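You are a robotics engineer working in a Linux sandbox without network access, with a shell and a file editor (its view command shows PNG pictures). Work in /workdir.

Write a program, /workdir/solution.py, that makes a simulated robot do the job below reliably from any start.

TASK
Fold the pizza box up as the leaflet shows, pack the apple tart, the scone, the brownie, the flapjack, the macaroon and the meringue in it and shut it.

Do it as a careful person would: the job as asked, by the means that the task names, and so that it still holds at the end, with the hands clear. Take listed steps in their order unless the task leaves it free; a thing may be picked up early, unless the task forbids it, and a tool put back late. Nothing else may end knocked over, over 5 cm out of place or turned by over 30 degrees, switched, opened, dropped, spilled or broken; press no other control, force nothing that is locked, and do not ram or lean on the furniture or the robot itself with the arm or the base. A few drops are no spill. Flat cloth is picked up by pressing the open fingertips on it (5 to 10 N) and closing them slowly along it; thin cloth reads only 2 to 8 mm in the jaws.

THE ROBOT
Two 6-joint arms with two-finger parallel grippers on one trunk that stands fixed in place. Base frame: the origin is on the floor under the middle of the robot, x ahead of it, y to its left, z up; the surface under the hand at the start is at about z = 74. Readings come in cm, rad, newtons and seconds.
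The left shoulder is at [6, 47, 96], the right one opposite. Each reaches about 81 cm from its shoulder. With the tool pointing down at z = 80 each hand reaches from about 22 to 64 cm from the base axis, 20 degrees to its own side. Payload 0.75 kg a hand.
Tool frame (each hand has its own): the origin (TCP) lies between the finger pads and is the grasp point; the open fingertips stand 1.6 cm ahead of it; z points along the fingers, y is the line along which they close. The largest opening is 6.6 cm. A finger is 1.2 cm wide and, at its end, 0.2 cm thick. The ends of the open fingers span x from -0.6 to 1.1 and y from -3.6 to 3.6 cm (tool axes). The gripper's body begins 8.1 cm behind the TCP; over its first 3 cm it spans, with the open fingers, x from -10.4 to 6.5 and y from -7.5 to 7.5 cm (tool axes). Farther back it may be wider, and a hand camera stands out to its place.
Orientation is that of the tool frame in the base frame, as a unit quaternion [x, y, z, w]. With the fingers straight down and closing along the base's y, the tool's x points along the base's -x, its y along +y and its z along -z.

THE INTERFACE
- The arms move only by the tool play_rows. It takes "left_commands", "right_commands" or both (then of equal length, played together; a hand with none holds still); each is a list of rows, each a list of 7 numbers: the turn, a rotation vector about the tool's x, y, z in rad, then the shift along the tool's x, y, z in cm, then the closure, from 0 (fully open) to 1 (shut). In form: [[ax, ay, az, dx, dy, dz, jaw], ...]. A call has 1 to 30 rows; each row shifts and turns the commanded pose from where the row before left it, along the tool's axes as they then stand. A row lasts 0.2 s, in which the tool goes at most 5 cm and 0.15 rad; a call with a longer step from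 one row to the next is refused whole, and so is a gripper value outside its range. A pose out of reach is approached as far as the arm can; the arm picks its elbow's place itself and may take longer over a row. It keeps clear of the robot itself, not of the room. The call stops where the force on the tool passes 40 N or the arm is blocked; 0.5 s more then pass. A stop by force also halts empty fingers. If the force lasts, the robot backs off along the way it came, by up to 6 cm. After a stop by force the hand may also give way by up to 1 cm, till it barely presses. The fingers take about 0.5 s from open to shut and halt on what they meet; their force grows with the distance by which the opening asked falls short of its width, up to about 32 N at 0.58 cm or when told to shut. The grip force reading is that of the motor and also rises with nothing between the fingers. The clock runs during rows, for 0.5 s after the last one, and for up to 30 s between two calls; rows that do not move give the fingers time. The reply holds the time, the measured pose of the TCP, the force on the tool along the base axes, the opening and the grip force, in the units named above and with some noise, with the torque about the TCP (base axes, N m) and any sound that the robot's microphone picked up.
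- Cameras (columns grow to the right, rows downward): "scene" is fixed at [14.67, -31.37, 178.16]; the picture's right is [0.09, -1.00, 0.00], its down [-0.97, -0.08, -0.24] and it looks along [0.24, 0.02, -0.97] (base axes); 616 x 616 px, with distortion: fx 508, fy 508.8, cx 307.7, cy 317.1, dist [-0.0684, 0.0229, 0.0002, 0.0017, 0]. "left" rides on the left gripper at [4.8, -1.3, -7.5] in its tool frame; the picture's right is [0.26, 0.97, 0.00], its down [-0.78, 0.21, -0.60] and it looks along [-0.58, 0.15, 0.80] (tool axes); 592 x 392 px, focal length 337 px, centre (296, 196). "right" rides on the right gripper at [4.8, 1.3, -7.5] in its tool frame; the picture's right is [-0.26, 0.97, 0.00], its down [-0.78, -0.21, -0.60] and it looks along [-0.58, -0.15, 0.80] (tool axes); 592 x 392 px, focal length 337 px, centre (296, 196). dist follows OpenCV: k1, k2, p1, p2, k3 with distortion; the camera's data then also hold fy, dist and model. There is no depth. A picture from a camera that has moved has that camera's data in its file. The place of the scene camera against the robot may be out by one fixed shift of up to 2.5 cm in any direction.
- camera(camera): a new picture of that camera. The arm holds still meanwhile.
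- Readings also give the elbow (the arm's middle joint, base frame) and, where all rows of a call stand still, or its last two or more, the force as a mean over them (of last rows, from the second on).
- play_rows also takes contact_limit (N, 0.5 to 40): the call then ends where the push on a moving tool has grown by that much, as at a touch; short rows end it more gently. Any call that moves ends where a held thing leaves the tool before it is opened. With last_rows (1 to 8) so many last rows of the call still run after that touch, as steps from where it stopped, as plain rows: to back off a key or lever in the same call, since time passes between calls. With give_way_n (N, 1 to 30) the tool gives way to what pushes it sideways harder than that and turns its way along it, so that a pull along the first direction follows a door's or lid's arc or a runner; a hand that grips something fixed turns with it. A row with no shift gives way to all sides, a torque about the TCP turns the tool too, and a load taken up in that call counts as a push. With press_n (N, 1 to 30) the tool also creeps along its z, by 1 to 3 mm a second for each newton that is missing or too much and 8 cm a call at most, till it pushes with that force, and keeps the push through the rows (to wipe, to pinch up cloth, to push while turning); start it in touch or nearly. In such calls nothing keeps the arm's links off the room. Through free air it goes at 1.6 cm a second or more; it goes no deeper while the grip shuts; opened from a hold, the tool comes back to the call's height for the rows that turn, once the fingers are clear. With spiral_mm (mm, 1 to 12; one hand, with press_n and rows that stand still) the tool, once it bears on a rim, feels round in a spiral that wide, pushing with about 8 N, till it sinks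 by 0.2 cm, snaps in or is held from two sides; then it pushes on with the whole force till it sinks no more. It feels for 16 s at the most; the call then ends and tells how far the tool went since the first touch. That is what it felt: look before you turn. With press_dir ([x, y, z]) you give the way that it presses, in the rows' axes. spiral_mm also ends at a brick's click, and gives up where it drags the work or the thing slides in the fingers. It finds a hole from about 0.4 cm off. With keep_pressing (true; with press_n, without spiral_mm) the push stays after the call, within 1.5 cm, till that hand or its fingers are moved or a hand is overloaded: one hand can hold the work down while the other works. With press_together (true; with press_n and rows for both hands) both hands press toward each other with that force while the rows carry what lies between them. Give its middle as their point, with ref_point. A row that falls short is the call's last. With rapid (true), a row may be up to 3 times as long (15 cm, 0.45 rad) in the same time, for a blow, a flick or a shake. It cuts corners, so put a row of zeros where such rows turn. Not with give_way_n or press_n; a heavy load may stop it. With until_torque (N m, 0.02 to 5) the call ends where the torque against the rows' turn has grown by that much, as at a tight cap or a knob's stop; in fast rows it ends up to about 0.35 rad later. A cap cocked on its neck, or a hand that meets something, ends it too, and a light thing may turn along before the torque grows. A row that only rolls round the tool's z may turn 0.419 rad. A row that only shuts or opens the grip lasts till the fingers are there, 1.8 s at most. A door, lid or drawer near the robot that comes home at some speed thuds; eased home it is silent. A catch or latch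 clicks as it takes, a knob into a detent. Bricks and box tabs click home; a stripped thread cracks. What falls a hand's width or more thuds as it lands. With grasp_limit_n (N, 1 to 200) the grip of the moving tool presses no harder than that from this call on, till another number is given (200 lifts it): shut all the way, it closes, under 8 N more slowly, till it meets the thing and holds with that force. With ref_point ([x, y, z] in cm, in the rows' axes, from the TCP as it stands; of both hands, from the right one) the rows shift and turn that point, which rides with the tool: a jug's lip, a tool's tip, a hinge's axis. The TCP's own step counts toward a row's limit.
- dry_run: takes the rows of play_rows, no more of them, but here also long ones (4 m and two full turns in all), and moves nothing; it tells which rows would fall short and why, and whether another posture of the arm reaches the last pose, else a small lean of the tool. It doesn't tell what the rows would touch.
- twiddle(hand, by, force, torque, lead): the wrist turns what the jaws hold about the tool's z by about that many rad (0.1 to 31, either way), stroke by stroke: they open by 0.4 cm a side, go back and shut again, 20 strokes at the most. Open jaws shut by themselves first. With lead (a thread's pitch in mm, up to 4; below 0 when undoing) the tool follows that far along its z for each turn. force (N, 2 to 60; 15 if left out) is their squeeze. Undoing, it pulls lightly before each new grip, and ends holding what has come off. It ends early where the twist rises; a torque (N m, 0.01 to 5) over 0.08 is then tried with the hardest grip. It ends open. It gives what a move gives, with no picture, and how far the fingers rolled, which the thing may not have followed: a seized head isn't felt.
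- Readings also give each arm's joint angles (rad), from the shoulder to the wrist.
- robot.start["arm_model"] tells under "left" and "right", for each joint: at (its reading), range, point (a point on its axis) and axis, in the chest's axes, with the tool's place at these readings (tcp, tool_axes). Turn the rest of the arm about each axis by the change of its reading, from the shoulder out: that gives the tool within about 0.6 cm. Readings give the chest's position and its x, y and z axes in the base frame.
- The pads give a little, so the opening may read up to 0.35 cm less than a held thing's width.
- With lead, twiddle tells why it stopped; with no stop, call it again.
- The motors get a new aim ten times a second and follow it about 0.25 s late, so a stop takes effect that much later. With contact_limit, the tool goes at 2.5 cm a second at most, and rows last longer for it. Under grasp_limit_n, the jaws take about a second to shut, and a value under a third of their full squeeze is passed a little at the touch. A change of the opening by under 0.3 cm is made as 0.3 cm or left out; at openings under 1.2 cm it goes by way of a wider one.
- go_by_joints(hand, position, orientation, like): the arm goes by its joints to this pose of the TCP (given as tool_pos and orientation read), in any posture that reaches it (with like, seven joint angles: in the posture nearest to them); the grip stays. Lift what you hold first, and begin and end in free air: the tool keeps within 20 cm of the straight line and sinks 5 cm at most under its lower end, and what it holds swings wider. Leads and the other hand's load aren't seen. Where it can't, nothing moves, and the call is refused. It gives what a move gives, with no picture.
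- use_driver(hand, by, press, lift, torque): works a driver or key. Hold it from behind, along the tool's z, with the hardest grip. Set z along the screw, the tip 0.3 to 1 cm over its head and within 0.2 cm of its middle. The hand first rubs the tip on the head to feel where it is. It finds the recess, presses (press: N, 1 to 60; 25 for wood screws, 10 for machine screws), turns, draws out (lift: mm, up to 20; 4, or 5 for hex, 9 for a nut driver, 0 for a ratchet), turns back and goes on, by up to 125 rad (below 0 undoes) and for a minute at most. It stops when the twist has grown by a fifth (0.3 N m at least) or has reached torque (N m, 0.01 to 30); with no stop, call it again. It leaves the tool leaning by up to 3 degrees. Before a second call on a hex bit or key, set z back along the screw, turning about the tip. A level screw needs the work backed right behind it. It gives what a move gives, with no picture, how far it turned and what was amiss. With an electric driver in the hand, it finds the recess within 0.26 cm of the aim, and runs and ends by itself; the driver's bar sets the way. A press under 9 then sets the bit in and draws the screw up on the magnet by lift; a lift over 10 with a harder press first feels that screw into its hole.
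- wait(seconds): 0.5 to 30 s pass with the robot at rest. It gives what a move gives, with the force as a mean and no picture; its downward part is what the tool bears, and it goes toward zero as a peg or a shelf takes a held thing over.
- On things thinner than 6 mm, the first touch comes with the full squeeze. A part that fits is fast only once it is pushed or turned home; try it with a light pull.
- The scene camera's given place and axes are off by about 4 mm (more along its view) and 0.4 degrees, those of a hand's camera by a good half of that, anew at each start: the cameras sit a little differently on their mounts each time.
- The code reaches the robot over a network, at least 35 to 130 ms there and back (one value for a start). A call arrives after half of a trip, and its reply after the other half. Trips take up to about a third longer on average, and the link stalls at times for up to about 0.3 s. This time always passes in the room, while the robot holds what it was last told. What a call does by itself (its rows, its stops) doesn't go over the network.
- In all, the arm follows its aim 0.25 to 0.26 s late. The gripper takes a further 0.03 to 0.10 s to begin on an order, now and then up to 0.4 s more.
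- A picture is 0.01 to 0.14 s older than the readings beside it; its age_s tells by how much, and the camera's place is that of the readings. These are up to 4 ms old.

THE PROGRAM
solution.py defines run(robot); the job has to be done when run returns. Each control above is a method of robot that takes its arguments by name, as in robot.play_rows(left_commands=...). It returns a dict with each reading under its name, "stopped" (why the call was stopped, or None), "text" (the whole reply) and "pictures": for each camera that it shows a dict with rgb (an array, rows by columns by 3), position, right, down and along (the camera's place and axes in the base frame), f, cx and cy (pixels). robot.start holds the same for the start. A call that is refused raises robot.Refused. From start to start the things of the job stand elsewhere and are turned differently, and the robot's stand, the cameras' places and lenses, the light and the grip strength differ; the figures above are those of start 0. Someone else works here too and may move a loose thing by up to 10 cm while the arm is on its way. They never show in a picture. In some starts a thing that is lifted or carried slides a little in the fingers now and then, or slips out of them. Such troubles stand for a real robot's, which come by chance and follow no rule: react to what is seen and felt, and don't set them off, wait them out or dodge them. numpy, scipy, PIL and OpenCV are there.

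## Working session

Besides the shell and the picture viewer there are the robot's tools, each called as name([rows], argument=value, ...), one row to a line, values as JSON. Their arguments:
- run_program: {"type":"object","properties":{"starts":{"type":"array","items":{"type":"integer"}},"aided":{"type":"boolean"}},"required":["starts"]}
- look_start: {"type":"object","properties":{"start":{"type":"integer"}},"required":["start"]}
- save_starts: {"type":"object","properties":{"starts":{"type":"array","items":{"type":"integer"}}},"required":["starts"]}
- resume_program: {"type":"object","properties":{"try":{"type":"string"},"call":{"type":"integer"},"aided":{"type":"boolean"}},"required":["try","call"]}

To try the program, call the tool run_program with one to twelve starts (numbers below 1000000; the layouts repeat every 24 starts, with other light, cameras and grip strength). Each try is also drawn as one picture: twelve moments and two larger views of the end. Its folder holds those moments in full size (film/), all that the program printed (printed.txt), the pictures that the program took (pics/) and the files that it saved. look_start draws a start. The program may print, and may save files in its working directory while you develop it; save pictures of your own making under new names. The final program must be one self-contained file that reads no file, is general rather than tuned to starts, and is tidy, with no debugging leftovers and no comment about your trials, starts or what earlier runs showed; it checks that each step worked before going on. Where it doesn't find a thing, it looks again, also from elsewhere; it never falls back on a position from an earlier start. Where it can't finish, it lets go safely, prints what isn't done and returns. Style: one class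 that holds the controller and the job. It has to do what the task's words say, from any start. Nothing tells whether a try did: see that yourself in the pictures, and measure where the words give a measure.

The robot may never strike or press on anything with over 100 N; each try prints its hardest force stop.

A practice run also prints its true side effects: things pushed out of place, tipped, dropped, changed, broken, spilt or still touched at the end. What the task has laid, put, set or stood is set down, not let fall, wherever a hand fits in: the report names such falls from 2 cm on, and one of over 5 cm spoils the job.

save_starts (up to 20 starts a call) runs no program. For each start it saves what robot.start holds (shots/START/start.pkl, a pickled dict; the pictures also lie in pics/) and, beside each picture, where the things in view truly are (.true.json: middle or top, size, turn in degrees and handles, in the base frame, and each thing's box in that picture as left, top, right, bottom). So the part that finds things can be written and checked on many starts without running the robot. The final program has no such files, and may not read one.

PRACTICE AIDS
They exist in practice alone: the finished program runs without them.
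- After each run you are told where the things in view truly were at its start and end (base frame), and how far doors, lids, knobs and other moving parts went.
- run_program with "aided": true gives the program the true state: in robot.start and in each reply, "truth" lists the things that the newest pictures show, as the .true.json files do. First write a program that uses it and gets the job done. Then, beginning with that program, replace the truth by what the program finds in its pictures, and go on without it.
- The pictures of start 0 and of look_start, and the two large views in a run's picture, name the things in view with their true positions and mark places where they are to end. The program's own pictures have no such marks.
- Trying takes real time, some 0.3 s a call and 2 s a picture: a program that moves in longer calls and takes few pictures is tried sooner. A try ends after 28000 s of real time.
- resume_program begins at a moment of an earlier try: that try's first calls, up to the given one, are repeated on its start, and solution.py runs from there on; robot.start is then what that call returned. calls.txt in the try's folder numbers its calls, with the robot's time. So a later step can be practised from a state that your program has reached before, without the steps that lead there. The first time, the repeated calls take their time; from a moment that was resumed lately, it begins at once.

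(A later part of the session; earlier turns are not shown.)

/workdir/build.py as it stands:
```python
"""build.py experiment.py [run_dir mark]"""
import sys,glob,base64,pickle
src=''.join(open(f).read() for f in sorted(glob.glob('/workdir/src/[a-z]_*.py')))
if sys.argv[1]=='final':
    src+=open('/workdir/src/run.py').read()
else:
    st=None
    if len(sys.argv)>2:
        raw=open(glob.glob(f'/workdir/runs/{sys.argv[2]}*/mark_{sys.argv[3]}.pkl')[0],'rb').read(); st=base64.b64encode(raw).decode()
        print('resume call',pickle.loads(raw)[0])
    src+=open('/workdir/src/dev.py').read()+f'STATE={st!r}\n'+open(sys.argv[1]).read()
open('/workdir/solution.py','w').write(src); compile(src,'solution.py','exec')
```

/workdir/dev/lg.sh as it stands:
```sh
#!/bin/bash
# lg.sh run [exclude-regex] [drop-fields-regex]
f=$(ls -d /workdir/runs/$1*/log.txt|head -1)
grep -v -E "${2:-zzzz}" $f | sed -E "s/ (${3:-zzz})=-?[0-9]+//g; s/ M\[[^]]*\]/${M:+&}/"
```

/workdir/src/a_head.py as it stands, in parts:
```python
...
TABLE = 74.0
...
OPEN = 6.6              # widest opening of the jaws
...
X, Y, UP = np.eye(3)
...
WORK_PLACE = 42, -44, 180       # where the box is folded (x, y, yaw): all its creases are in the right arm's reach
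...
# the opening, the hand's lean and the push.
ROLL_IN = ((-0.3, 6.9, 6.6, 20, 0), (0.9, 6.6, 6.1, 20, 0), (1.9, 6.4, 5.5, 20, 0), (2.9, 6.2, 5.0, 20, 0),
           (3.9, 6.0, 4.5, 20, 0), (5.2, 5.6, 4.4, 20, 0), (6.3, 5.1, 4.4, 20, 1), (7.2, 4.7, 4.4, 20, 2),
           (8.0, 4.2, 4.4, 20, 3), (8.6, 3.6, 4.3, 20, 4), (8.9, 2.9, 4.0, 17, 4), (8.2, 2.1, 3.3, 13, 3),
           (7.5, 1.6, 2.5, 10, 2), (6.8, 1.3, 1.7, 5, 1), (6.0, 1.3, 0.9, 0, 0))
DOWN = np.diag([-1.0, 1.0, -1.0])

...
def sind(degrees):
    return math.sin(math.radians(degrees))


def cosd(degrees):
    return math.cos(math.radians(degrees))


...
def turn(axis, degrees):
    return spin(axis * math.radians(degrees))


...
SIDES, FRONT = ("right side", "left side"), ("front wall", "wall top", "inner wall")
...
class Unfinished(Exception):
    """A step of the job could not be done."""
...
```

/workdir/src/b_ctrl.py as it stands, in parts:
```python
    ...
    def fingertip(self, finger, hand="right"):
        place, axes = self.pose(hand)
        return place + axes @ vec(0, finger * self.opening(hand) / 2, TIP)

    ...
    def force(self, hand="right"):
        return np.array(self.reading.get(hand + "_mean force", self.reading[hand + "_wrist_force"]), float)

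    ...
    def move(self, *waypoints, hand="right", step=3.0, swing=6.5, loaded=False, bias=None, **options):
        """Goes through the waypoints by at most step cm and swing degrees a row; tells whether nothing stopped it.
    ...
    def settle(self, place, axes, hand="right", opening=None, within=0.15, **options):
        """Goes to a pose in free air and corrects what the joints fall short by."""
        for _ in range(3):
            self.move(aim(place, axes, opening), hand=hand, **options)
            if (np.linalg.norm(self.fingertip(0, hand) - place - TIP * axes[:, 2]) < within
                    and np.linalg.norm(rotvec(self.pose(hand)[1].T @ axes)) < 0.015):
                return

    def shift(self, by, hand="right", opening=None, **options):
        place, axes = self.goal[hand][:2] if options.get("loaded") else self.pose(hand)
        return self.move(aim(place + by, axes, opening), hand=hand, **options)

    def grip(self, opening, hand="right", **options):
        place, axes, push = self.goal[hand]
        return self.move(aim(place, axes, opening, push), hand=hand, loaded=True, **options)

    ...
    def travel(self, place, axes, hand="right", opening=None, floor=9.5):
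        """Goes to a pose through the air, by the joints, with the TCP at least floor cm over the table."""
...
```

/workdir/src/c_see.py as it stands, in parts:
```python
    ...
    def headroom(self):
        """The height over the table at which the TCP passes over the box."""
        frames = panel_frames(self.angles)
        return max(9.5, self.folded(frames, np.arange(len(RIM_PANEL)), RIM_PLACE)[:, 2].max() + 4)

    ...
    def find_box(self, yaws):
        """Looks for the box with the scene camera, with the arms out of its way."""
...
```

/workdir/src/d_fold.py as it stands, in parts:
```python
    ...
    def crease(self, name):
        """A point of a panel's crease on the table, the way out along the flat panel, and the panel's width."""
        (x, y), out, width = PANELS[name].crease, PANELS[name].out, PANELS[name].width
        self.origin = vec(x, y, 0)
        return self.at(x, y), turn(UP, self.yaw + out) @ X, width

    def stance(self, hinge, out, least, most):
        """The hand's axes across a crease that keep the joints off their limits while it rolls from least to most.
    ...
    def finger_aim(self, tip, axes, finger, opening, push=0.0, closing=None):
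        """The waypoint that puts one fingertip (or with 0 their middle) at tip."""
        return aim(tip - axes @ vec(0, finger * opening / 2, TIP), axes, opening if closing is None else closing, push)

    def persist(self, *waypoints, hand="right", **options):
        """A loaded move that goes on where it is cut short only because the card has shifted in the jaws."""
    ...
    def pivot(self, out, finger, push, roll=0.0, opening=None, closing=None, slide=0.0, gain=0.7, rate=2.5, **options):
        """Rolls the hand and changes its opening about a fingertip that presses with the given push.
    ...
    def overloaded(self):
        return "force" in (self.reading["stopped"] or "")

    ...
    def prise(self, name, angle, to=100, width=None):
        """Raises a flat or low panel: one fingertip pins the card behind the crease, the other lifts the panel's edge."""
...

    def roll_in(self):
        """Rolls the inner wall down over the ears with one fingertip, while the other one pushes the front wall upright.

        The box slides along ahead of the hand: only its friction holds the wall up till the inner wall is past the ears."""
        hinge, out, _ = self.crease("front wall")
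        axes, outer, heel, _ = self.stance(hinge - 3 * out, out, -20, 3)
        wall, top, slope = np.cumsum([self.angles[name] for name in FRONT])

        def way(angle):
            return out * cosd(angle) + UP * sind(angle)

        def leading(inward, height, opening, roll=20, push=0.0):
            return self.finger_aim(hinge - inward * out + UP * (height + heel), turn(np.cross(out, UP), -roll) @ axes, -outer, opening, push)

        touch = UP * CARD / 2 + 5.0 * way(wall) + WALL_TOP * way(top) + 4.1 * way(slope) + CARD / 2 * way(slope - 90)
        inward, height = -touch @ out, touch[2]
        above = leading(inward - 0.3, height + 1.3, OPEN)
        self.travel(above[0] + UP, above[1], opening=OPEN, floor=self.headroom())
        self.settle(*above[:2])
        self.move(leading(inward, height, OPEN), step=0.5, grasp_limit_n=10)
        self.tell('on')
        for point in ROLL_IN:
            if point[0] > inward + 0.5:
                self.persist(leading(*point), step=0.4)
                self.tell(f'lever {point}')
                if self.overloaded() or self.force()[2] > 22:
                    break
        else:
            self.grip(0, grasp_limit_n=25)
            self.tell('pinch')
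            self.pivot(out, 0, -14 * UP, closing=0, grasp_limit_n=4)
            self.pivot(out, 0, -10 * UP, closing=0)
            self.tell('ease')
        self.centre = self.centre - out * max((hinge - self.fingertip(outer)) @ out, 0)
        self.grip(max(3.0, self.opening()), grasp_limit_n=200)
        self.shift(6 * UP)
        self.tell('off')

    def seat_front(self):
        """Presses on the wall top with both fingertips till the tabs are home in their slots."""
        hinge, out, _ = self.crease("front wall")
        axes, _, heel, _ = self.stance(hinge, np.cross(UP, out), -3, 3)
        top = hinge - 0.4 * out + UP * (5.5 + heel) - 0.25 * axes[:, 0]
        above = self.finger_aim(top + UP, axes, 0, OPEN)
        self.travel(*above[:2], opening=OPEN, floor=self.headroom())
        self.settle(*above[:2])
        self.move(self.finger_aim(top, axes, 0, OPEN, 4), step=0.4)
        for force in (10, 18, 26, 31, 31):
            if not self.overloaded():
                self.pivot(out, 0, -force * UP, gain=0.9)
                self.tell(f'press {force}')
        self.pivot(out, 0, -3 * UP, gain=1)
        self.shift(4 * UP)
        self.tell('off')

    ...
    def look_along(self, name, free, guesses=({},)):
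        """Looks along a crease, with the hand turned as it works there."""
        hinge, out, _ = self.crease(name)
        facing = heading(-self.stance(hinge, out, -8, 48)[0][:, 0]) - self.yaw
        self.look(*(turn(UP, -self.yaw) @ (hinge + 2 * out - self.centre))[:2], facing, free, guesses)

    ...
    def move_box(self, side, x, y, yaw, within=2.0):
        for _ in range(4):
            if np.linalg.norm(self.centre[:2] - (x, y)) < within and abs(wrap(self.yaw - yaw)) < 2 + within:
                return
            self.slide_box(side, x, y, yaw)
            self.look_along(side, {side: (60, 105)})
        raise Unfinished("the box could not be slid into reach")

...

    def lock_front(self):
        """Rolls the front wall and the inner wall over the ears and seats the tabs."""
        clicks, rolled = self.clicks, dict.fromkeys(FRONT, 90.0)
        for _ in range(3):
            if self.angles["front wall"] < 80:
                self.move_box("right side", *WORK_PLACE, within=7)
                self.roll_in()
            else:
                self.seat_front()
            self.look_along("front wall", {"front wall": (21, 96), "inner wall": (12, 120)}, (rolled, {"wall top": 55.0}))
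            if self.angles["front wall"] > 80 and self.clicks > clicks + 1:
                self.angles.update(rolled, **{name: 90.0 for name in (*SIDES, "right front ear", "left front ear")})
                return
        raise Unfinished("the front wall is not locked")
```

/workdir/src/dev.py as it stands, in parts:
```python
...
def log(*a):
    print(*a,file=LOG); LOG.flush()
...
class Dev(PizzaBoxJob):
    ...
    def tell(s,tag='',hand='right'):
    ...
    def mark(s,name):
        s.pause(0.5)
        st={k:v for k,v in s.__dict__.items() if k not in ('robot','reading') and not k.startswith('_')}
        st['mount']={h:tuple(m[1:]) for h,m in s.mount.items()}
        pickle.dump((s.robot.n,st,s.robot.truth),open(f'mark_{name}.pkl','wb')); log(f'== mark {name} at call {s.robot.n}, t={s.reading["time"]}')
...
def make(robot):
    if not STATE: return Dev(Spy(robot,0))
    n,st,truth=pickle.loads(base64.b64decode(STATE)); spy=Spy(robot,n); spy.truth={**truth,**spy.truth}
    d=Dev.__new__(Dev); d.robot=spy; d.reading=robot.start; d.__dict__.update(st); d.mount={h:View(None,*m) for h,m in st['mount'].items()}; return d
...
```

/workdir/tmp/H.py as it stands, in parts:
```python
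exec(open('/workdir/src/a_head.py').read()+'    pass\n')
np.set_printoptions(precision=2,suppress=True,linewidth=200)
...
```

```bash
cd /workdir; cat > tmp/qs.py <<'E'
import numpy as np
from scipy.optimize import fsolve
r=np.radians
def run(rest,s,side=84,TY=10,hy=5):
    rest=np.array(rest,float); mx=rest/0.65+14; k=TY/(0.35*mx+9); r0=rest-hy+hy  # start at top of dead band
    out=[]
    for V in np.arange(0,9,0.5):
        H=0.44+0.55*V
        def geo(a):
            c=np.cumsum(a); d=lambda x:np.array([-np.cos(r(x)),np.sin(r(x))])
            p0=np.array([0,.15]); p1=p0+5*d(c[0]); p2=p1+.67*d(c[1]); P=p2+s*d(c[2])+.15*d(c[2]-90)
            return p0,p1,p2,P,c
        a=rest.copy()
        for it in range(400):
            p0,p1,p2,P,c=geo(a)
            tau=np.array([V*(P-p)[0]+H*(P-p)[1] for p in (p0,p1,p2)])
            tgt=rest+np.maximum(tau/k,-30); tgt=np.where(tau>TY,tgt+(tau-TY)*15,tgt); tgt[0]=min(tgt[0],90)
            a+=0.1*(tgt-a)
        p0,p1,p2,P,c=geo(a)
        und=p2[1]+(0.35-p2[0])*np.tan(r(180-c[2]))-.15/abs(np.cos(r(c[2])))
        ear=.15+4.85*np.sin(r(side))+4.08*np.cos(r(side))
        fr=np.degrees(np.arctan2(H,V))-(180-c[2])
        out.append(f"V{V:.1f} a{np.round(a).astype(int)} slope {c[2]:.0f} P {P[0]:.1f},{P[1]:.2f} clear {und-ear:.2f} fric {fr:.0f}")
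    print(rest,s); print('\n'.join(out[:12]))
for s in (1.3,2.2,4.1): run((46,43,38),s)
run((52,31,45),1.3)
E
python3 tmp/qs.py
```

```text
[46. 43. 38.] 1.3
V0.0 a[56 46 39] slope 141 P -1.8,5.88 clear 1.82 fric 51
V0.5 a[59 49 42] slope 150 P -1.3,5.86 clear 1.06 fric 25
V1.0 a[66 53 44] slope 162 P -0.6,5.83 clear 0.41 fric 27
V1.5 a[77 56 46] slope 178 P 0.6,5.70 clear -0.01 fric 38
V2.0 a[90 58 46] slope 194 P 1.9,5.34 clear 0.01 fric 52
V2.5 a[90 61 47] slope 198 P 1.9,5.22 clear -0.00 fric 54
V3.0 a[90 63 49] slope 202 P 1.9,5.11 clear -0.01 fric 57
V3.5 a[90 66 50] slope 205 P 1.9,5.01 clear -0.02 fric 59
V4.0 a[90 68 50] slope 208 P 1.8,4.92 clear -0.02 fric 62
V4.5 a[90 70 51] slope 211 P 1.8,4.84 clear -0.03 fric 64
V5.0 a[90 72 52] slope 213 P 1.8,4.77 clear -0.03 fric 66
V5.5 a[90 74 52] slope 216 P 1.8,4.70 clear -0.04 fric 68
[46. 43. 38.] 2.2
V0.0 a[57 46 40] slope 143 P -0.9,6.42 clear 1.59 fric 53
V0.5 a[63 51 44] slope 158 P -0.1,6.17 clear 0.61 fric 33
V1.0 a[71 56 47] slope 174 P 1.0,5.80 clear 0.03 fric 39
V1.5 a[84 59 48] slope 191 P 2.2,5.27 clear -0.10 fric 51
V2.0 a[90 61 49] slope 200 P 2.7,4.84 clear 0.00 fric 58
V2.5 a[90 64 51] slope 205 P 2.7,4.65 clear -0.01 fric 61
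V3.0 a[90 67 52] slope 209 P 2.6,4.48 clear -0.01 fric 64
V3.5 a[90 69 53] slope 212 P 2.6,4.34 clear -0.02 fric 66
V4.0 a[90 71 54] slope 215 P 2.5,4.23 clear -0.02 fric 68
V4.5 a[90 73 54] slope 217 P 2.5,4.12 clear -0.02 fric 70
V5.0 a[90 75 55] slope 220 P 2.4,4.04 clear -0.03 fric 72
V5.5 a[90 77 55] slope 222 P 2.4,3.96 clear -0.03 fric 74
[46. 43. 38.] 4.1
V0.0 a[58 48 42] slope 148 P 0.9,7.37 clear 1.24 fric 58
V0.5 a[68 55 47] slope 170 P 2.5,6.23 clear 0.13 fric 45
V1.0 a[78 60 50] slope 189 P 3.6,5.02 clear -0.19 fric 53
V1.5 a[90 62 51] slope 203 P 4.4,3.98 clear 0.00 fric 63
V2.0 a[90 66 53] slope 209 P 4.3,3.57 clear -0.00 fric 67
V2.5 a[90 69 55] slope 213 P 4.1,3.26 clear -0.00 fric 69
V3.0 a[90 71 56] slope 217 P 4.0,3.02 clear -0.01 fric 72
V3.5 a[90 73 57] slope 220 P 3.9,2.84 clear -0.01 fric 74
V4.0 a[90 75 57] slope 222 P 3.8,2.68 clear -0.01 fric 76
V4.5 a[90 77 58] slope 224 P 3.7,2.56 clear -0.01 fric 77
V5.0 a[90 78 58] slope 226 P 3.6,2.45 clear -0.01 fric 78
V5.5 a[90 79 58] slope 227 P 3.5,2.36 clear -0.01 fric 80
[52. 31. 45.] 1.3
V0.0 a[63 33 47] slope 143 P -1.2,6.18 clear 1.62 fric 53
V0.5 a[69 36 49] slope 154 P -0.5,6.17 clear 0.87 fric 29
V1.0 a[79 39 51] slope 169 P 0.6,6.05 clear 0.29 fric 34
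V1.5 a[90 41 53] slope 184 P 1.7,5.71 clear 0.11 fric 44
V2.0 a[90 44 55] slope 189 P 1.8,5.59 clear 0.10 fric 46
V2.5 a[90 46 56] slope 193 P 1.8,5.47 clear 0.09 fric 49
V3.0 a[90 49 58] slope 197 P 1.8,5.36 clear 0.08 fric 52
V3.5 a[90 51 59] slope 200 P 1.8,5.26 clear 0.07 fric 54
V4.0 a[90 53 60] slope 203 P 1.8,5.17 clear 0.07 fric 57
V4.5 a[90 55 61] slope 206 P 1.8,5.09 clear 0.07 fric 59
V5.0 a[90 57 62] slope 209 P 1.8,5.02 clear 0.06 fric 61
V5.5 a[90 59 63] slope 211 P 1.8,4.95 clear 0.06 fric 63
```

```bash
cd /workdir; cp -r src tmp/src_old5; python3 - <<'E'
import re
s=open('src/a_head.py').read()
a=s.index("ROLL_IN = ("); b=s.index("DOWN = np.diag")
s=s[:a]+'''ROLL_IN = ((2.0, 5.6, 3.0, 20, 1), (3.2, 5.3, 2.9, 20, 2), (4.0, 4.9, 2.9, 20, 3), (4.6, 4.2, 2.9, 18, 4),
           (5.0, 3.4, 2.9, 15, 3), (4.9, 2.6, 2.5, 10, 2), (4.5, 2.0, 1.9, 5, 1), (4.0, 1.8, 1.2, 0, 0))
'''+s[b:]
open('src/a_head.py','w').write(s)
s=open('src/d_fold.py').read()
a=s.index("    def roll_in(self):"); b=s.index("    def seat_front(self):")
s=s[:a]+'''    def roll_in(self):
        """Drags the front wall upright by the foot of the inner wall, rolls that down over the ears and slides its tabs home.

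        The box slides along under the hand: only the friction that the fingertip's push gives it holds the wall up."""
        hinge, out, _ = self.crease("front wall")
        axes, outer, heel, _ = self.stance(hinge - 3 * out, out, -20, 3)
        wall, clicks = self.angles["front wall"], self.clicks

        def leading(inward, height, opening=3.0, roll=20, push=0.0):
            return self.finger_aim(hinge - inward * out + UP * (height + heel), turn(np.cross(out, UP), -roll) @ axes, -outer, opening, push)

        inward, height = -5 * cosd(wall) - 0.4, 5 * sind(wall) + 2.15
        above = leading(inward, height + 1)
        self.travel(above[0] + UP, above[1], opening=3.0, floor=self.headroom())
        self.settle(*leading(inward, height)[:2])
        self.tell('on')
        self.move(leading(0.6, height - 0.1), step=0.5, grasp_limit_n=25)
        self.tell('dragged')
        for point in ROLL_IN:
            self.persist(leading(*point), step=0.4)
            self.tell(f'lever {point}')
            if self.overloaded() or self.force()[2] > 22:
                break
        else:
            self.grip(0)
            self.tell('pinch')
            for squeeze in (22, 17, 13, 10, 7, 5):
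                if self.clicks < clicks + 2 and self.fingertip(0)[2] > TABLE + heel + 0.8 and not self.overloaded():
                    self.pivot(out, 0, -28 * UP, closing=0, gain=0.9, grasp_limit_n=squeeze)
                    self.tell(f'slide {squeeze}')
        self.centre = self.centre - out * max((hinge - self.fingertip(outer)) @ out, 0)
        self.pivot(out, 0, -5 * UP, closing=OPEN, gain=1, grasp_limit_n=200)
        self.tell('open')
        self.shift(6 * UP)
        self.tell('off')

'''+s[b:]
a=s.index("    def lock_front(self):")
s=s[:a]+'''    def lock_front(self):
        """Rolls the front wall and the inner wall over the ears and seats the tabs."""
        clicks, rolled = self.clicks, dict.fromkeys(FRONT, 90.0)
        for _ in range(6):
            if self.angles["front wall"] < 80:
                self.move_box("right side", *WORK_PLACE, within=7)
                self.roll_in()
            else:
                self.seat_front()
            self.angles.update(rolled)
            if self.clicks < clicks + 2:
                self.find_box(self.yaw + np.arange(-12, 13, 3))
            self.look_along("front wall", {"front wall": (15, 96), "inner wall": (12, 120)}, ({}, {"wall top": 48.0, "inner wall": 45.0}))
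            if self.angles["front wall"] > 80 and self.clicks > clicks + 1:
                self.angles.update(rolled, **{name: 90.0 for name in (*SIDES, "right front ear", "left front ear")})
                return
            if self.angles["front wall"] < 38:
                self.prise("front wall", self.angles["front wall"], to=92, width=5.3)
                self.look_along("front wall", {"front wall": (0, 57), "inner wall": (-39, 60)})
        raise Unfinished("the front wall is not locked")
'''
open('src/d_fold.py','w').write(s)
E
cat > tmp/e.py <<'E'
def run(robot):
    d=make(robot)
    try:
        d.roll_in()
    except Unfinished as e: log('UNFINISHED',e); print(e)
    d.mark('rolled'); log('clicks',d.clicks,'time',d.reading['time'])
E
python3 build.py tmp/e.py 083_start2 creased
```

```text
resume call 508
```

resume_program(try="083_start2", call=508, aided=true)

```text
start 2: the program ran to its end; ended at 792 s after 10 calls; force stops 3, the hardest at 48 N; side effects: none; picture: runs/084_start2/film.png
truly, at the start (base frame, cm): pizza box middle [44.9, -35.6, 74.1], turned -172.0 degrees; apple tart middle [40.2, 7.0, 74.9], turned -128.0 degrees; pizza box inside top [45.0, -35.8, 74.3], turned -172.0 degrees; scone middle [36.0, -5.4, 75.2], turned -38.0 degrees; brownie middle [48.9, 3.2, 75.0], turned -70.0 degrees; flapjack middle [48.5, -2.8, 74.9], turned -5.0 degrees; macaroon middle [58.7, 5.1, 75.2], turned -115.0 degrees; meringue middle [60.7, -10.4, 75.2], turned -72.0 degrees; pizza box right side middle [32.9, -37.4, 74.1], turned to 0.0 degrees (shut 90.0, open 0.0); pizza box front wall middle [43.1, -23.1, 74.1], turned to -0.0 degrees (shut 90.0, open 0.0); pizza box left side middle [57.0, -33.8, 74.1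], turned to 0.0 degrees (shut 90.0, open 0.0); pizza box back wall middle [46.8, -48.1, 74.1], turned to -0.0 degrees (shut 90.0, open 0.0); pizza box wall top middle [42.7, -20.2, 74.1], turned to -0.0 degrees (shut 90.0, open 0.0); pizza box right front ear middle [31.1, -24.7, 74.1], turned to -0.0 degrees (shut 90.0, open 0.0); pizza box inner wall middle [42.3, -17.5, 74.1], turned to 0.0 degrees (shut 90.0, open 0.0); pizza box right back ear middle [34.8, -49.9, 74.1], turned to 0.0 degrees (shut 90.0, open 0.0)
truly, at the end (base frame, cm): pizza box middle [40.5, -51.2, 74.2], turned 179.0 degrees; apple tart middle [40.2, 7.0, 74.9], turned -128.0 degrees; pizza box inside top [40.5, -51.4, 74.3], turned 179.0 degrees; scone middle [36.0, -5.4, 75.2], turned -38.0 degrees; brownie middle [48.9, 3.2, 75.0], turned -70.0 degrees; flapjack middle [48.5, -2.8, 74.9], turned -5.0 degrees; macaroon middle [58.7, 5.1, 75.2], turned -115.0 degrees; meringue middle [60.7, -10.4, 75.2], turned -72.0 degrees; pizza box inner wall middle [40.6, -39.7, 79.9], turned to 47.8 degrees (shut 90.0, open 0.0); pizza box wall top middle [40.6, -37.6, 78.1], turned to 49.9 degrees (shut 90.0, open 0.0); pizza box right side middle [30.8, -51.1, 76.7], turned to 90.0 degrees (shut 90.0, open 0.0); pizza box left side middle [50.3, -51.3, 76.7], turned to 86.3 degrees (shut 90.0, open 0.0); pizza box back wall middle [40.3, -63.9, 74.2], turned to -0.0 degrees (shut 90.0, open 0.0); pizza box right back ear middle [28.8, -63.0, 76.7], turned to -43.0 degrees (shut 90.0, open 0.0); pizza box left back ear middle [50.6, -63.9, 76.6], turned to -9.9 degrees (shut 90.0, open 0.0); pizza box lid middle [40.2, -76.0, 74.1], turned to 0.0 degrees (shut 90.0, open 0.0)
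truly, parts that move: pizza box right side turns from 90 (shut) to 0 (open) degrees: 0 at the start, 0 to 161.8 on the way, 90 at the end; pizza box front wall turns from 90 (shut) to 0 (open) degrees: -0 at the start, -0.1 to 90.7 on the way, 46.2 at the end; pizza box left side turns from 90 (shut) to 0 (open) degrees: 0 at the start, 0 to 148.4 on the way, 86.3 at the end; pizza box back wall turns from 90 (shut) to 0 (open) degrees: -0 at the start, -0.3 to 0.1 on the way, -0 at the end; pizza box wall top turns from 90 (shut) to 0 (open) degrees: -0 at the start, -0.2 to 85.7 on the way, 49.9 at the end; pizza box right front ear turns from 90 (shut) to 0 (open) degrees: -0 at the start, -78.9 to 151.4 on the way, 87 at the end; pizza box inner wall turns from 90 (shut) to 0 (open) degrees: 0 at the start, -0.1 to 86.4 on the way, 47.8 at the end; pizza box right back ear turns from 90 (shut) to 0 (open) degrees: 0 at the start, -78.9 to 0 on the way, -43 at the end
```

```bash
cd /workdir; dev/lg.sh 084_start2 zzz "Rbe|Lbe" | cut -c1-200
```

```text
-- roll_in t=778
510 on: op 3.00/0 F[0 0 1] [0.1 -3.8 5.7][0. -6.6 4.6] box 40.4,-48.2,179.1 Rs=87 Fw=46 Ls=84 Wt=43 Rfe=85 Iw=38 Lfe=85
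511 dragged: op 3.00/0 F[3 2 0] [0.2 -2.2 5.6][0.2 -5. 4.6] box 40.4,-50.7,178.9 Rs=87 Fw=46 Ls=84 Wt=54 Rfe=85 Iw=49 Lfe=85
512 lever (2.0, 5.6, 3.0, 20, 1): op 3.00/0 F[3 3 0] [0.2 -1.4 5.6][0.2 -4.2 4.6] box 40.4,-51.3,179.1 Rs=87 Fw=51 Ls=84 Wt=59 Rfe=85 Iw=52 Lfe=85
513 lever (3.2, 5.3, 2.9, 20, 2): op 3.00/1 F[1 4 8] [0.1 -0.5 5.7][0.1 -3.4 4.7] box 40.4,-51.3,179.1 Rs=87 Fw=60 Ls=85 Wt=60 Rfe=86 Iw=52 Lfe=96
514 lever (4.0, 4.9, 2.9, 20, 3): op 3.02/1 F[-3 5 19] [0.1 0.1 5.4][0.1 -2.7 4.4] box 40.4,-51.3,179.1 Rs=90 Fw=66 Ls=91 Wt=65 Rfe=89 Iw=53 Lfe=101
  [515] STOP row 3: the force on the tool passed its limit at 44 N (the readings ar
515 lever (4.6, 4.2, 2.9, 18, 4): op 2.81/1 F[-3 1 6] [0.1 0.1 5.5][0.1 -2.6 4.6] box 40.4,-51.3,179.1 Rs=90 Fw=66 Ls=91 Wt=65 Rfe=88 Iw=52 Lfe=100
516 open: op 6.60/0 F[0 0 1] [0.2 1.7 6.1][0.2 -4.6 4.1] box 40.4,-51.5,179.1 Rs=90 Fw=60 Ls=86 Wt=59 Rfe=88 Iw=52 Lfe=86
517 off: op 6.60/0 F[0 0 -2] [0. 1.5 12.2][-0. -4.8 10.2] box 40.4,-51.5,179.1 Rs=90 Fw=46 Ls=86 Wt=50 Rfe=87 Iw=48 Lfe=85
== mark rolled at call 518, t=792.0
clicks 0 time 792.0
```

```bash
cd /workdir; python3 - <<'E'
s=open('src/a_head.py').read()
a=s.index("ROLL_IN = ("); b=s.index("DOWN = np.diag")
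s=s[:a]+'''ROLL_IN = ((1.3, 6.2, 4.3, 20, 0), (2.6, 5.75, 4.0, 20, 0), (3.8, 5.25, 3.9, 20, 1), (4.9, 4.65, 3.9, 20, 2),
           (5.6, 3.9, 3.7, 17, 3), (5.8, 3.0, 3.2, 13, 3), (5.4, 2.3, 2.4, 8, 2), (4.8, 1.9, 1.5, 3, 1), (4.4, 1.8, 1.0, 0, 0))
'''+s[b:]
open('src/a_head.py','w').write(s)
s=open('src/d_fold.py').read()
a=s.index("        def leading(inward, height, opening=3.0"); b=s.index("        for point in ROLL_IN:")
s=s[:a]+'''        def leading(inward, height, opening=4.6, roll=20, push=0.0):
            return self.finger_aim(hinge - inward * out + UP * (height + heel), turn(np.cross(out, UP), -roll) @ axes, -outer, opening, push)

        inward, height = 2.75 - 5 * cosd(wall), 3.0 + 5 * sind(wall)
        above = leading(inward - 1.2, height + 1.8)
        self.travel(above[0] + UP, above[1], opening=4.6, floor=self.headroom())
        self.settle(*above[:2])
        self.move(leading(inward, height), step=0.5, grasp_limit_n=25)
        self.tell('on')
'''+s[b:]
s=s.replace("if self.overloaded() or self.force()[2] > 22:","if self.overloaded():")
open('src/d_fold.py','w').write(s)
E
python3 build.py tmp/e.py 083_start2 creased
```

```text
resume call 508
```

resume_program(try="083_start2", call=508, aided=true)

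```text
start 2: the program ran to its end; ended at 794 s after 12 calls; force stops 1, the hardest at 50 N; side effects: none; picture: runs/085_start2/film.png
truly, at the start (base frame, cm): pizza box middle [44.9, -35.6, 74.1], turned -172.0 degrees; apple tart middle [40.2, 7.0, 74.9], turned -128.0 degrees; pizza box inside top [45.0, -35.8, 74.3], turned -172.0 degrees; scone middle [36.0, -5.4, 75.2], turned -38.0 degrees; brownie middle [48.9, 3.2, 75.0], turned -70.0 degrees; flapjack middle [48.5, -2.8, 74.9], turned -5.0 degrees; macaroon middle [58.7, 5.1, 75.2], turned -115.0 degrees; meringue middle [60.7, -10.4, 75.2], turned -72.0 degrees; pizza box right side middle [32.9, -37.4, 74.1], turned to 0.0 degrees (shut 90.0, open 0.0); pizza box front wall middle [43.1, -23.1, 74.1], turned to -0.0 degrees (shut 90.0, open 0.0); pizza box left side middle [57.0, -33.8, 74.1], turned to 0.0 degrees (shut 90.0, open 0.0); pizza box back wall middle [46.8, -48.1, 74.1], turned to -0.0 degrees (shut 90.0, open 0.0); pizza box wall top middle [42.7, -20.2, 74.1], turned to -0.0 degrees (shut 90.0, open 0.0); pizza box right front ear middle [31.1, -24.7, 74.1], turned to -0.0 degrees (shut 90.0, open 0.0); pizza box inner wall middle [42.3, -17.5, 74.1], turned to 0.0 degrees (shut 90.0, open 0.0); pizza box right back ear middle [34.8, -49.9, 74.1], turned to 0.0 degrees (shut 90.0, open 0.0)
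truly, at the end (base frame, cm): pizza box middle [41.0, -50.4, 74.2], turned 180.0 degrees; apple tart middle [40.2, 7.0, 74.9], turned -128.0 degrees; pizza box inside top [41.0, -50.5, 74.3], turned 180.0 degrees; scone middle [36.0, -5.4, 75.2], turned -38.0 degrees; brownie middle [48.9, 3.2, 75.0], turned -70.0 degrees; flapjack middle [48.5, -2.8, 74.9], turned -5.0 degrees; macaroon middle [58.7, 5.1, 75.2], turned -115.0 degrees; meringue middle [60.7, -10.4, 75.2], turned -72.0 degrees; pizza box inner wall middle [41.1, -38.8, 79.9], turned to 47.8 degrees (shut 90.0, open 0.0); pizza box wall top middle [41.1, -36.8, 78.1], turned to 49.9 degrees (shut 90.0, open 0.0); pizza box right side middle [31.3, -50.3, 76.7], turned to 90.1 degrees (shut 90.0, open 0.0); pizza box left side middle [50.8, -50.4, 76.7], turned to 86.3 degrees (shut 90.0, open 0.0); pizza box back wall middle [40.9, -63.0, 74.1], turned to -0.0 degrees (shut 90.0, open 0.0); pizza box right back ear middle [29.3, -62.1, 76.7], turned to -43.0 degrees (shut 90.0, open 0.0); pizza box left back ear middle [51.2, -63.0, 76.6], turned to -9.9 degrees (shut 90.0, open 0.0); pizza box lid middle [40.8, -75.2, 74.1], turned to -0.0 degrees (shut 90.0, open 0.0)
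truly, parts that move: pizza box right side turns from 90 (shut) to 0 (open) degrees: 0 at the start, 0 to 90.1 on the way, 90.1 at the end; pizza box front wall turns from 90 (shut) to 0 (open) degrees: -0 at the start, -0 to 59.9 on the way, 46.2 at the end; pizza box left side turns from 90 (shut) to 0 (open) degrees: 0 at the start, 0 to 90 on the way, 86.3 at the end; pizza box back wall turns from 90 (shut) to 0 (open) degrees: -0 at the start, -0.2 to -0 on the way, -0 at the end; pizza box wall top turns from 90 (shut) to 0 (open) degrees: -0 at the start, -0 to 59.9 on the way, 49.9 at the end; pizza box right front ear turns from 90 (shut) to 0 (open) degrees: -0 at the start, -0 to 87.8 on the way, 87 at the end; pizza box inner wall turns from 90 (shut) to 0 (open) degrees: 0 at the start, 0 to 63.2 on the way, 47.8 at the end; pizza box right back ear turns from 90 (shut) to 0 (open) degrees: 0 at the start, -43 to 0 on the way, -43 at the end
```

```bash
cd /workdir; dev/lg.sh 085_start2 zzz "Rbe|Lbe" | cut -c1-200
```

```text
-- roll_in t=778
511 on: op 4.61/0 F[0 0 3] [0.1 -0.8 6.6][-0. -5.1 5. ] box 40.4,-48.2,179.1 Rs=87 Fw=46 Ls=84 Wt=52 Rfe=85 Iw=50 Lfe=85
512 lever (1.3, 6.2, 4.3, 20, 0): op 4.30/0 F[3 2 -1] [0.1 0.9 6.2][0.1 -3.1 4.7] box 40.3,-48.5,179.1 Rs=87 Fw=56 Ls=84 Wt=57 Rfe=85 Iw=53 Lfe=85
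513 lever (2.6, 5.75, 4.0, 20, 0): op 4.01/1 F[4 4 3] [0.1 1.2 6.1][0.1 -2.6 4.7] box 40.4,-49.2,178.8 Rs=87 Fw=60 Ls=84 Wt=57 Rfe=86 Iw=53 Lfe=90
514 lever (3.8, 5.25, 3.9, 20, 1): op 4.01/0 F[0 6 12] [0. 1.1 5.9][0. -2.7 4.6] box 40.6,-50.0,178.8 Rs=87 Fw=59 Ls=85 Wt=58 Rfe=86 Iw=54 Lfe=89
515 lever (4.9, 4.65, 3.9, 20, 2): op 4.01/0 F[-5 12 34] [0. 1.1 5.8][0. -2.7 4.5] box 40.6,-50.0,178.8 Rs=87 Fw=57 Ls=87 Wt=60 Rfe=86 Iw=54 Lfe=88
516 lever (5.6, 3.9, 3.7, 17, 3): op 3.94/8 F[-8 13 34] [-0. 1.2 5.6][0. -2.6 4.6] box 40.6,-50.0,178.8 Rs=88 Fw=58 Ls=88 Wt=56 Rfe=87 Iw=62 Lfe=89
  [517] STOP row 3: the force on the tool passed its limit at 50 N (the readings ar
517 lever (5.8, 3.0, 3.2, 13, 3): op 4.08/2 F[-2 -1 3] [0.1 1.2 5.6][0.2 -2.8 4.6] box 40.9,-50.5,179.1 Rs=90 Fw=58 Ls=90 Wt=57 Rfe=88 Iw=63 Lfe=88
518 open: op 6.55/0 F[0 0 1] [0.1 2. 5.9][0.2 -4.3 4.3] box 40.9,-50.7,179.2 Rs=90 Fw=58 Ls=88 Wt=57 Rfe=88 Iw=59 Lfe=86
519 off: op 6.55/0 F[1 -1 -2] [-0.1 1.9 11.8][-0. -4.4 10.3] box 40.9,-50.7,179.4 Rs=90 Fw=46 Ls=86 Wt=50 Rfe=87 Iw=48 Lfe=85
== mark rolled at call 520, t=793.7
clicks 0 time 793.7
```

```bash
cd /workdir; python3 - <<'E'
s=open('src/a_head.py').read()
a=s.index("ROLL_IN = ("); b=s.index("DOWN = np.diag")
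s=s[:a]+'''ROLL_IN = ((1.3, 6.1, 4.6, 27, 0), (2.6, 5.75, 4.3, 27, 0), (3.8, 5.3, 4.1, 25, 1), (4.9, 4.7, 3.9, 22, 2),
           (5.6, 3.9, 3.7, 17, 3), (5.8, 3.0, 3.2, 13, 3), (5.4, 2.3, 2.4, 8, 2), (4.8, 1.9, 1.5, 3, 1), (4.4, 1.8, 1.0, 0, 0))
'''+s[b:]
open('src/a_head.py','w').write(s)
s=open('src/d_fold.py').read()
s=s.replace("opening=4.6, roll=20, push","opening=4.8, roll=27, push").replace("above[1], opening=4.6","above[1], opening=4.8").replace("out, -20, 3)","out, -27, 3)")
open('src/d_fold.py','w').write(s)
E
python3 build.py tmp/e.py 083_start2 creased
```

```text
resume call 508
```

resume_program(try="083_start2", call=508, aided=true)

```text
start 2: the program ran to its end; ended at 796 s after 12 calls; force stops 1, the hardest at 50 N; side effects: none; picture: runs/086_start2/film.png
truly, at the start (base frame, cm): pizza box middle [44.9, -35.6, 74.1], turned -172.0 degrees; apple tart middle [40.2, 7.0, 74.9], turned -128.0 degrees; pizza box inside top [45.0, -35.8, 74.3], turned -172.0 degrees; scone middle [36.0, -5.4, 75.2], turned -38.0 degrees; brownie middle [48.9, 3.2, 75.0], turned -70.0 degrees; flapjack middle [48.5, -2.8, 74.9], turned -5.0 degrees; macaroon middle [58.7, 5.1, 75.2], turned -115.0 degrees; meringue middle [60.7, -10.4, 75.2], turned -72.0 degrees; pizza box right side middle [32.9, -37.4, 74.1], turned to 0.0 degrees (shut 90.0, open 0.0); pizza box front wall middle [43.1, -23.1, 74.1], turned to -0.0 degrees (shut 90.0, open 0.0); pizza box left side middle [57.0, -33.8, 74.1], turned to 0.0 degrees (shut 90.0, open 0.0); pizza box back wall middle [46.8, -48.1, 74.1], turned to -0.0 degrees (shut 90.0, open 0.0); pizza box wall top middle [42.7, -20.2, 74.1], turned to -0.0 degrees (shut 90.0, open 0.0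); pizza box right front ear middle [31.1, -24.7, 74.1], turned to -0.0 degrees (shut 90.0, open 0.0); pizza box inner wall middle [42.3, -17.5, 74.1], turned to 0.0 degrees (shut 90.0, open 0.0); pizza box right back ear middle [34.8, -49.9, 74.1], turned to 0.0 degrees (shut 90.0, open 0.0)
truly, at the end (base frame, cm): pizza box middle [40.2, -50.5, 74.2], turned -180.0 degrees; apple tart middle [40.2, 7.0, 74.9], turned -128.0 degrees; pizza box inside top [40.2, -50.7, 74.3], turned -180.0 degrees; scone middle [36.0, -5.4, 75.2], turned -38.0 degrees; brownie middle [48.9, 3.2, 75.0], turned -70.0 degrees; flapjack middle [48.5, -2.8, 74.9], turned -5.0 degrees; macaroon middle [58.7, 5.1, 75.2], turned -115.0 degrees; meringue middle [60.7, -10.4, 75.2], turned -72.0 degrees; pizza box inner wall middle [40.2, -38.9, 79.9], turned to 47.7 degrees (shut 90.0, open 0.0); pizza box wall top middle [40.2, -36.9, 78.1], turned to 49.9 degrees (shut 90.0, open 0.0); pizza box front wall middle [40.2, -38.6, 76.0], turned to 46.3 degrees (shut 90.0, open 0.0); pizza box left side middle [50.0, -50.5, 76.7], turned to 86.3 degrees (shut 90.0, open 0.0); pizza box right side middle [30.5, -50.5, 76.7], turned to 87.5 degrees (shut 90.0, open 0.0); pizza box back wall middle [40.3, -63.2, 74.2], turned to -0.0 degrees (shut 90.0, open 0.0); pizza box left back ear middle [50.5, -63.1, 76.6], turned to -9.9 degrees (shut 90.0, open 0.0); pizza box right back ear middle [28.6, -62.4, 76.6], turned to -43.0 degrees (shut 90.0, open 0.0)
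truly, parts that move: pizza box right side turns from 90 (shut) to 0 (open) degrees: 0 at the start, 0 to 87.5 on the way, 87.5 at the end; pizza box front wall turns from 90 (shut) to 0 (open) degrees: -0 at the start, -0 to 80.8 on the way, 46.3 at the end; pizza box left side turns from 90 (shut) to 0 (open) degrees: 0 at the start, 0 to 92.3 on the way, 86.3 at the end; pizza box back wall turns from 90 (shut) to 0 (open) degrees: -0 at the start, -0 to 0.1 on the way, -0 at the end; pizza box wall top turns from 90 (shut) to 0 (open) degrees: -0 at the start, -0 to 57.5 on the way, 49.9 at the end; pizza box right front ear turns from 90 (shut) to 0 (open) degrees: -0 at the start, -0 to 88.6 on the way, 84.8 at the end; pizza box inner wall turns from 90 (shut) to 0 (open) degrees: 0 at the start, 0 to 62.7 on the way, 47.7 at the end; pizza box right back ear turns from 90 (shut) to 0 (open) degrees: 0 at the start, -43 to 0 on the way, -43 at the end
```

```bash
cd /workdir; dev/lg.sh 086_start2 zzz "Rbe|Lbe" | cut -c1-200
```

```text
-- roll_in t=778
511 on: op 4.80/0 F[0 0 2] [0.1 -0.9 6.6][0.1 -5.2 4.4] box 40.4,-48.2,179.1 Rs=87 Fw=46 Ls=84 Wt=52 Rfe=85 Iw=49 Lfe=85
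512 lever (1.3, 6.1, 4.6, 27, 0): op 4.49/0 F[3 3 -1] [0.2 0.9 6.1][0.2 -3.1 4. ] box 40.4,-48.3,179.1 Rs=87 Fw=59 Ls=84 Wt=58 Rfe=86 Iw=53 Lfe=89
513 lever (2.6, 5.75, 4.3, 27, 0): op 4.20/0 F[4 3 0] [0.1 2.1 5.7][0.1 -1.6 3.9] box 40.4,-48.3,179.1 Rs=87 Fw=70 Ls=86 Wt=57 Rfe=87 Iw=53 Lfe=104
514 lever (3.8, 5.3, 4.1, 25, 1): op 4.25/2 F[3 3 1] [0.1 2.8 5.4][0. -1. 3.6] box 40.4,-48.9,179.4 Rs=87 Fw=75 Ls=89 Wt=58 Rfe=88 Iw=54 Lfe=111
515 lever (4.9, 4.7, 3.9, 22, 2): op 4.03/3 F[2 6 7] [0.1 2.9 5.1][0.1 -0.8 3.7] box 40.4,-49.3,179.1 Rs=87 Fw=79 Ls=92 Wt=57 Rfe=88 Iw=56 Lfe=115
516 lever (5.6, 3.9, 3.7, 17, 3): op 3.91/6 F[-7 6 23] [0.1 3.1 5.1][0.1 -0.7 4. ] box 40.4,-49.3,179.1 Rs=87 Fw=81 Ls=92 Wt=51 Rfe=89 Iw=63 Lfe=116
  [517] STOP row 3: the force on the tool passed its limit at 50 N (the readings ar
517 lever (5.8, 3.0, 3.2, 13, 3): op 4.78/0 F[-2 0 2] [-0. 3.6 5.2][-0.1 -1.1 4. ] box 40.4,-49.5,179.2 Rs=87 Fw=76 Ls=88 Wt=53 Rfe=88 Iw=62 Lfe=91
518 open: op 6.60/0 F[0 0 1] [0. 3.4 5.4][-0.1 -3. 3.8] box 40.3,-50.5,179.4 Rs=88 Fw=53 Ls=86 Wt=50 Rfe=86 Iw=48 Lfe=85
519 off: op 6.58/0 F[0 0 -2] [-0.3 3.1 11.5][-0.5 -3.3 9.9] box 40.1,-50.8,179.7 Rs=88 Fw=46 Ls=86 Wt=50 Rfe=85 Iw=48 Lfe=85
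== mark rolled at call 520, t=795.6
clicks 0 time 795.6
```

```bash
cd /workdir; python3 - <<'E'
s=open('src/d_fold.py').read()
a=s.index("        for point in ROLL_IN:"); b=s.index("        else:\n            self.grip(0)\n")
s=s[:a]+'''        for point in ROLL_IN:
            for _ in range(4):
                self.persist(leading(*point), step=0.4)
                self.tell(f'lever {point}')
                jammed = self.overloaded() or self.force()[2] > 6 + point[-1]
                if not jammed:
                    break
                self.shift(0.3 * UP)        # lets an ear that the inner wall has dragged along spring back
                self.tell('relieve')
            if jammed and self.force()[2] > 22:
                break
'''+s[b:]
s=s.replace('''            if jammed and self.force()[2] > 22:
                break
''','''            if jammed and self.fingertip(-outer)[2] > TABLE + heel + point[1] + 1.1:
                break
''')
open('src/d_fold.py','w').write(s)
E
python3 build.py tmp/e.py 083_start2 creased
```

```text
resume call 508
```

resume_program(try="083_start2", call=508, aided=true)

```text
start 2: the program ran to its end; ended at 817 s after 28 calls; force stops 1, the hardest at 43 N; side effects: none; picture: runs/087_start2/film.png
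truly, at the start (base frame, cm): pizza box middle [44.9, -35.6, 74.1], turned -172.0 degrees; apple tart middle [40.2, 7.0, 74.9], turned -128.0 degrees; pizza box inside top [45.0, -35.8, 74.3], turned -172.0 degrees; scone middle [36.0, -5.4, 75.2], turned -38.0 degrees; brownie middle [48.9, 3.2, 75.0], turned -70.0 degrees; flapjack middle [48.5, -2.8, 74.9], turned -5.0 degrees; macaroon middle [58.7, 5.1, 75.2], turned -115.0 degrees; meringue middle [60.7, -10.4, 75.2], turned -72.0 degrees; pizza box right side middle [32.9, -37.4, 74.1], turned to 0.0 degrees (shut 90.0, open 0.0); pizza box front wall middle [43.1, -23.1, 74.1], turned to -0.0 degrees (shut 90.0, open 0.0); pizza box left side middle [57.0, -33.8, 74.1], turned to 0.0 degrees (shut 90.0, open 0.0); pizza box back wall middle [46.8, -48.1, 74.1], turned to -0.0 degrees (shut 90.0, open 0.0); pizza box wall top middle [42.7, -20.2, 74.1], turned to -0.0 degrees (shut 90.0, open 0.0); pizza box right front ear middle [31.1, -24.7, 74.1], turned to -0.0 degrees (shut 90.0, open 0.0); pizza box inner wall middle [42.3, -17.5, 74.1], turned to 0.0 degrees (shut 90.0, open 0.0); pizza box right back ear middle [34.8, -49.9, 74.1], turned to 0.0 degrees (shut 90.0, open 0.0)
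truly, at the end (base frame, cm): pizza box middle [40.5, -51.5, 74.2], turned 179.0 degrees; apple tart middle [40.2, 7.0, 74.9], turned -128.0 degrees; pizza box inside top [40.5, -51.7, 74.3], turned 179.0 degrees; scone middle [36.0, -5.4, 75.2], turned -38.0 degrees; brownie middle [48.9, 3.2, 75.0], turned -70.0 degrees; flapjack middle [48.5, -2.8, 74.9], turned -5.0 degrees; macaroon middle [58.7, 5.1, 75.2], turned -115.0 degrees; meringue middle [60.7, -10.4, 75.2], turned -72.0 degrees; pizza box inner wall middle [40.7, -40.6, 79.6], turned to 57.9 degrees (shut 90.0, open 0.0); pizza box wall top middle [40.7, -38.3, 78.4], turned to 49.8 degrees (shut 90.0, open 0.0); pizza box front wall middle [40.7, -39.8, 76.1], turned to 50.7 degrees (shut 90.0, open 0.0); pizza box right side middle [30.9, -51.4, 76.7], turned to 89.6 degrees (shut 90.0, open 0.0); pizza box left side middle [50.3, -51.7, 76.7], turned to 86.3 degrees (shut 90.0, open 0.0); pizza box back wall middle [40.3, -64.2, 74.2], turned to -0.0 degrees (shut 90.0, open 0.0); pizza box right back ear middle [28.8, -63.2, 76.6], turned to -43.0 degrees (shut 90.0, open 0.0); pizza box left back ear middle [50.6, -64.2, 76.6], turned to -9.9 degrees (shut 90.0, open 0.0)
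truly, parts that move: pizza box right side turns from 90 (shut) to 0 (open) degrees: 0 at the start, 0 to 89.6 on the way, 89.6 at the end; pizza box front wall turns from 90 (shut) to 0 (open) degrees: -0 at the start, -0 to 89.2 on the way, 50.7 at the end; pizza box left side turns from 90 (shut) to 0 (open) degrees: 0 at the start, 0 to 92.3 on the way, 86.3 at the end; pizza box back wall turns from 90 (shut) to 0 (open) degrees: -0 at the start, -0 to -0 on the way, -0 at the end; pizza box wall top turns from 90 (shut) to 0 (open) degrees: -0 at the start, -0 to 76.8 on the way, 49.8 at the end; pizza box right front ear turns from 90 (shut) to 0 (open) degrees: -0 at the start, -0 to 89.6 on the way, 87 at the end; pizza box inner wall turns from 90 (shut) to 0 (open) degrees: 0 at the start, 0 to 98.9 on the way, 57.9 at the end; pizza box right back ear turns from 90 (shut) to 0 (open) degrees: 0 at the start, -43 to 0 on the way, -43 at the end
```

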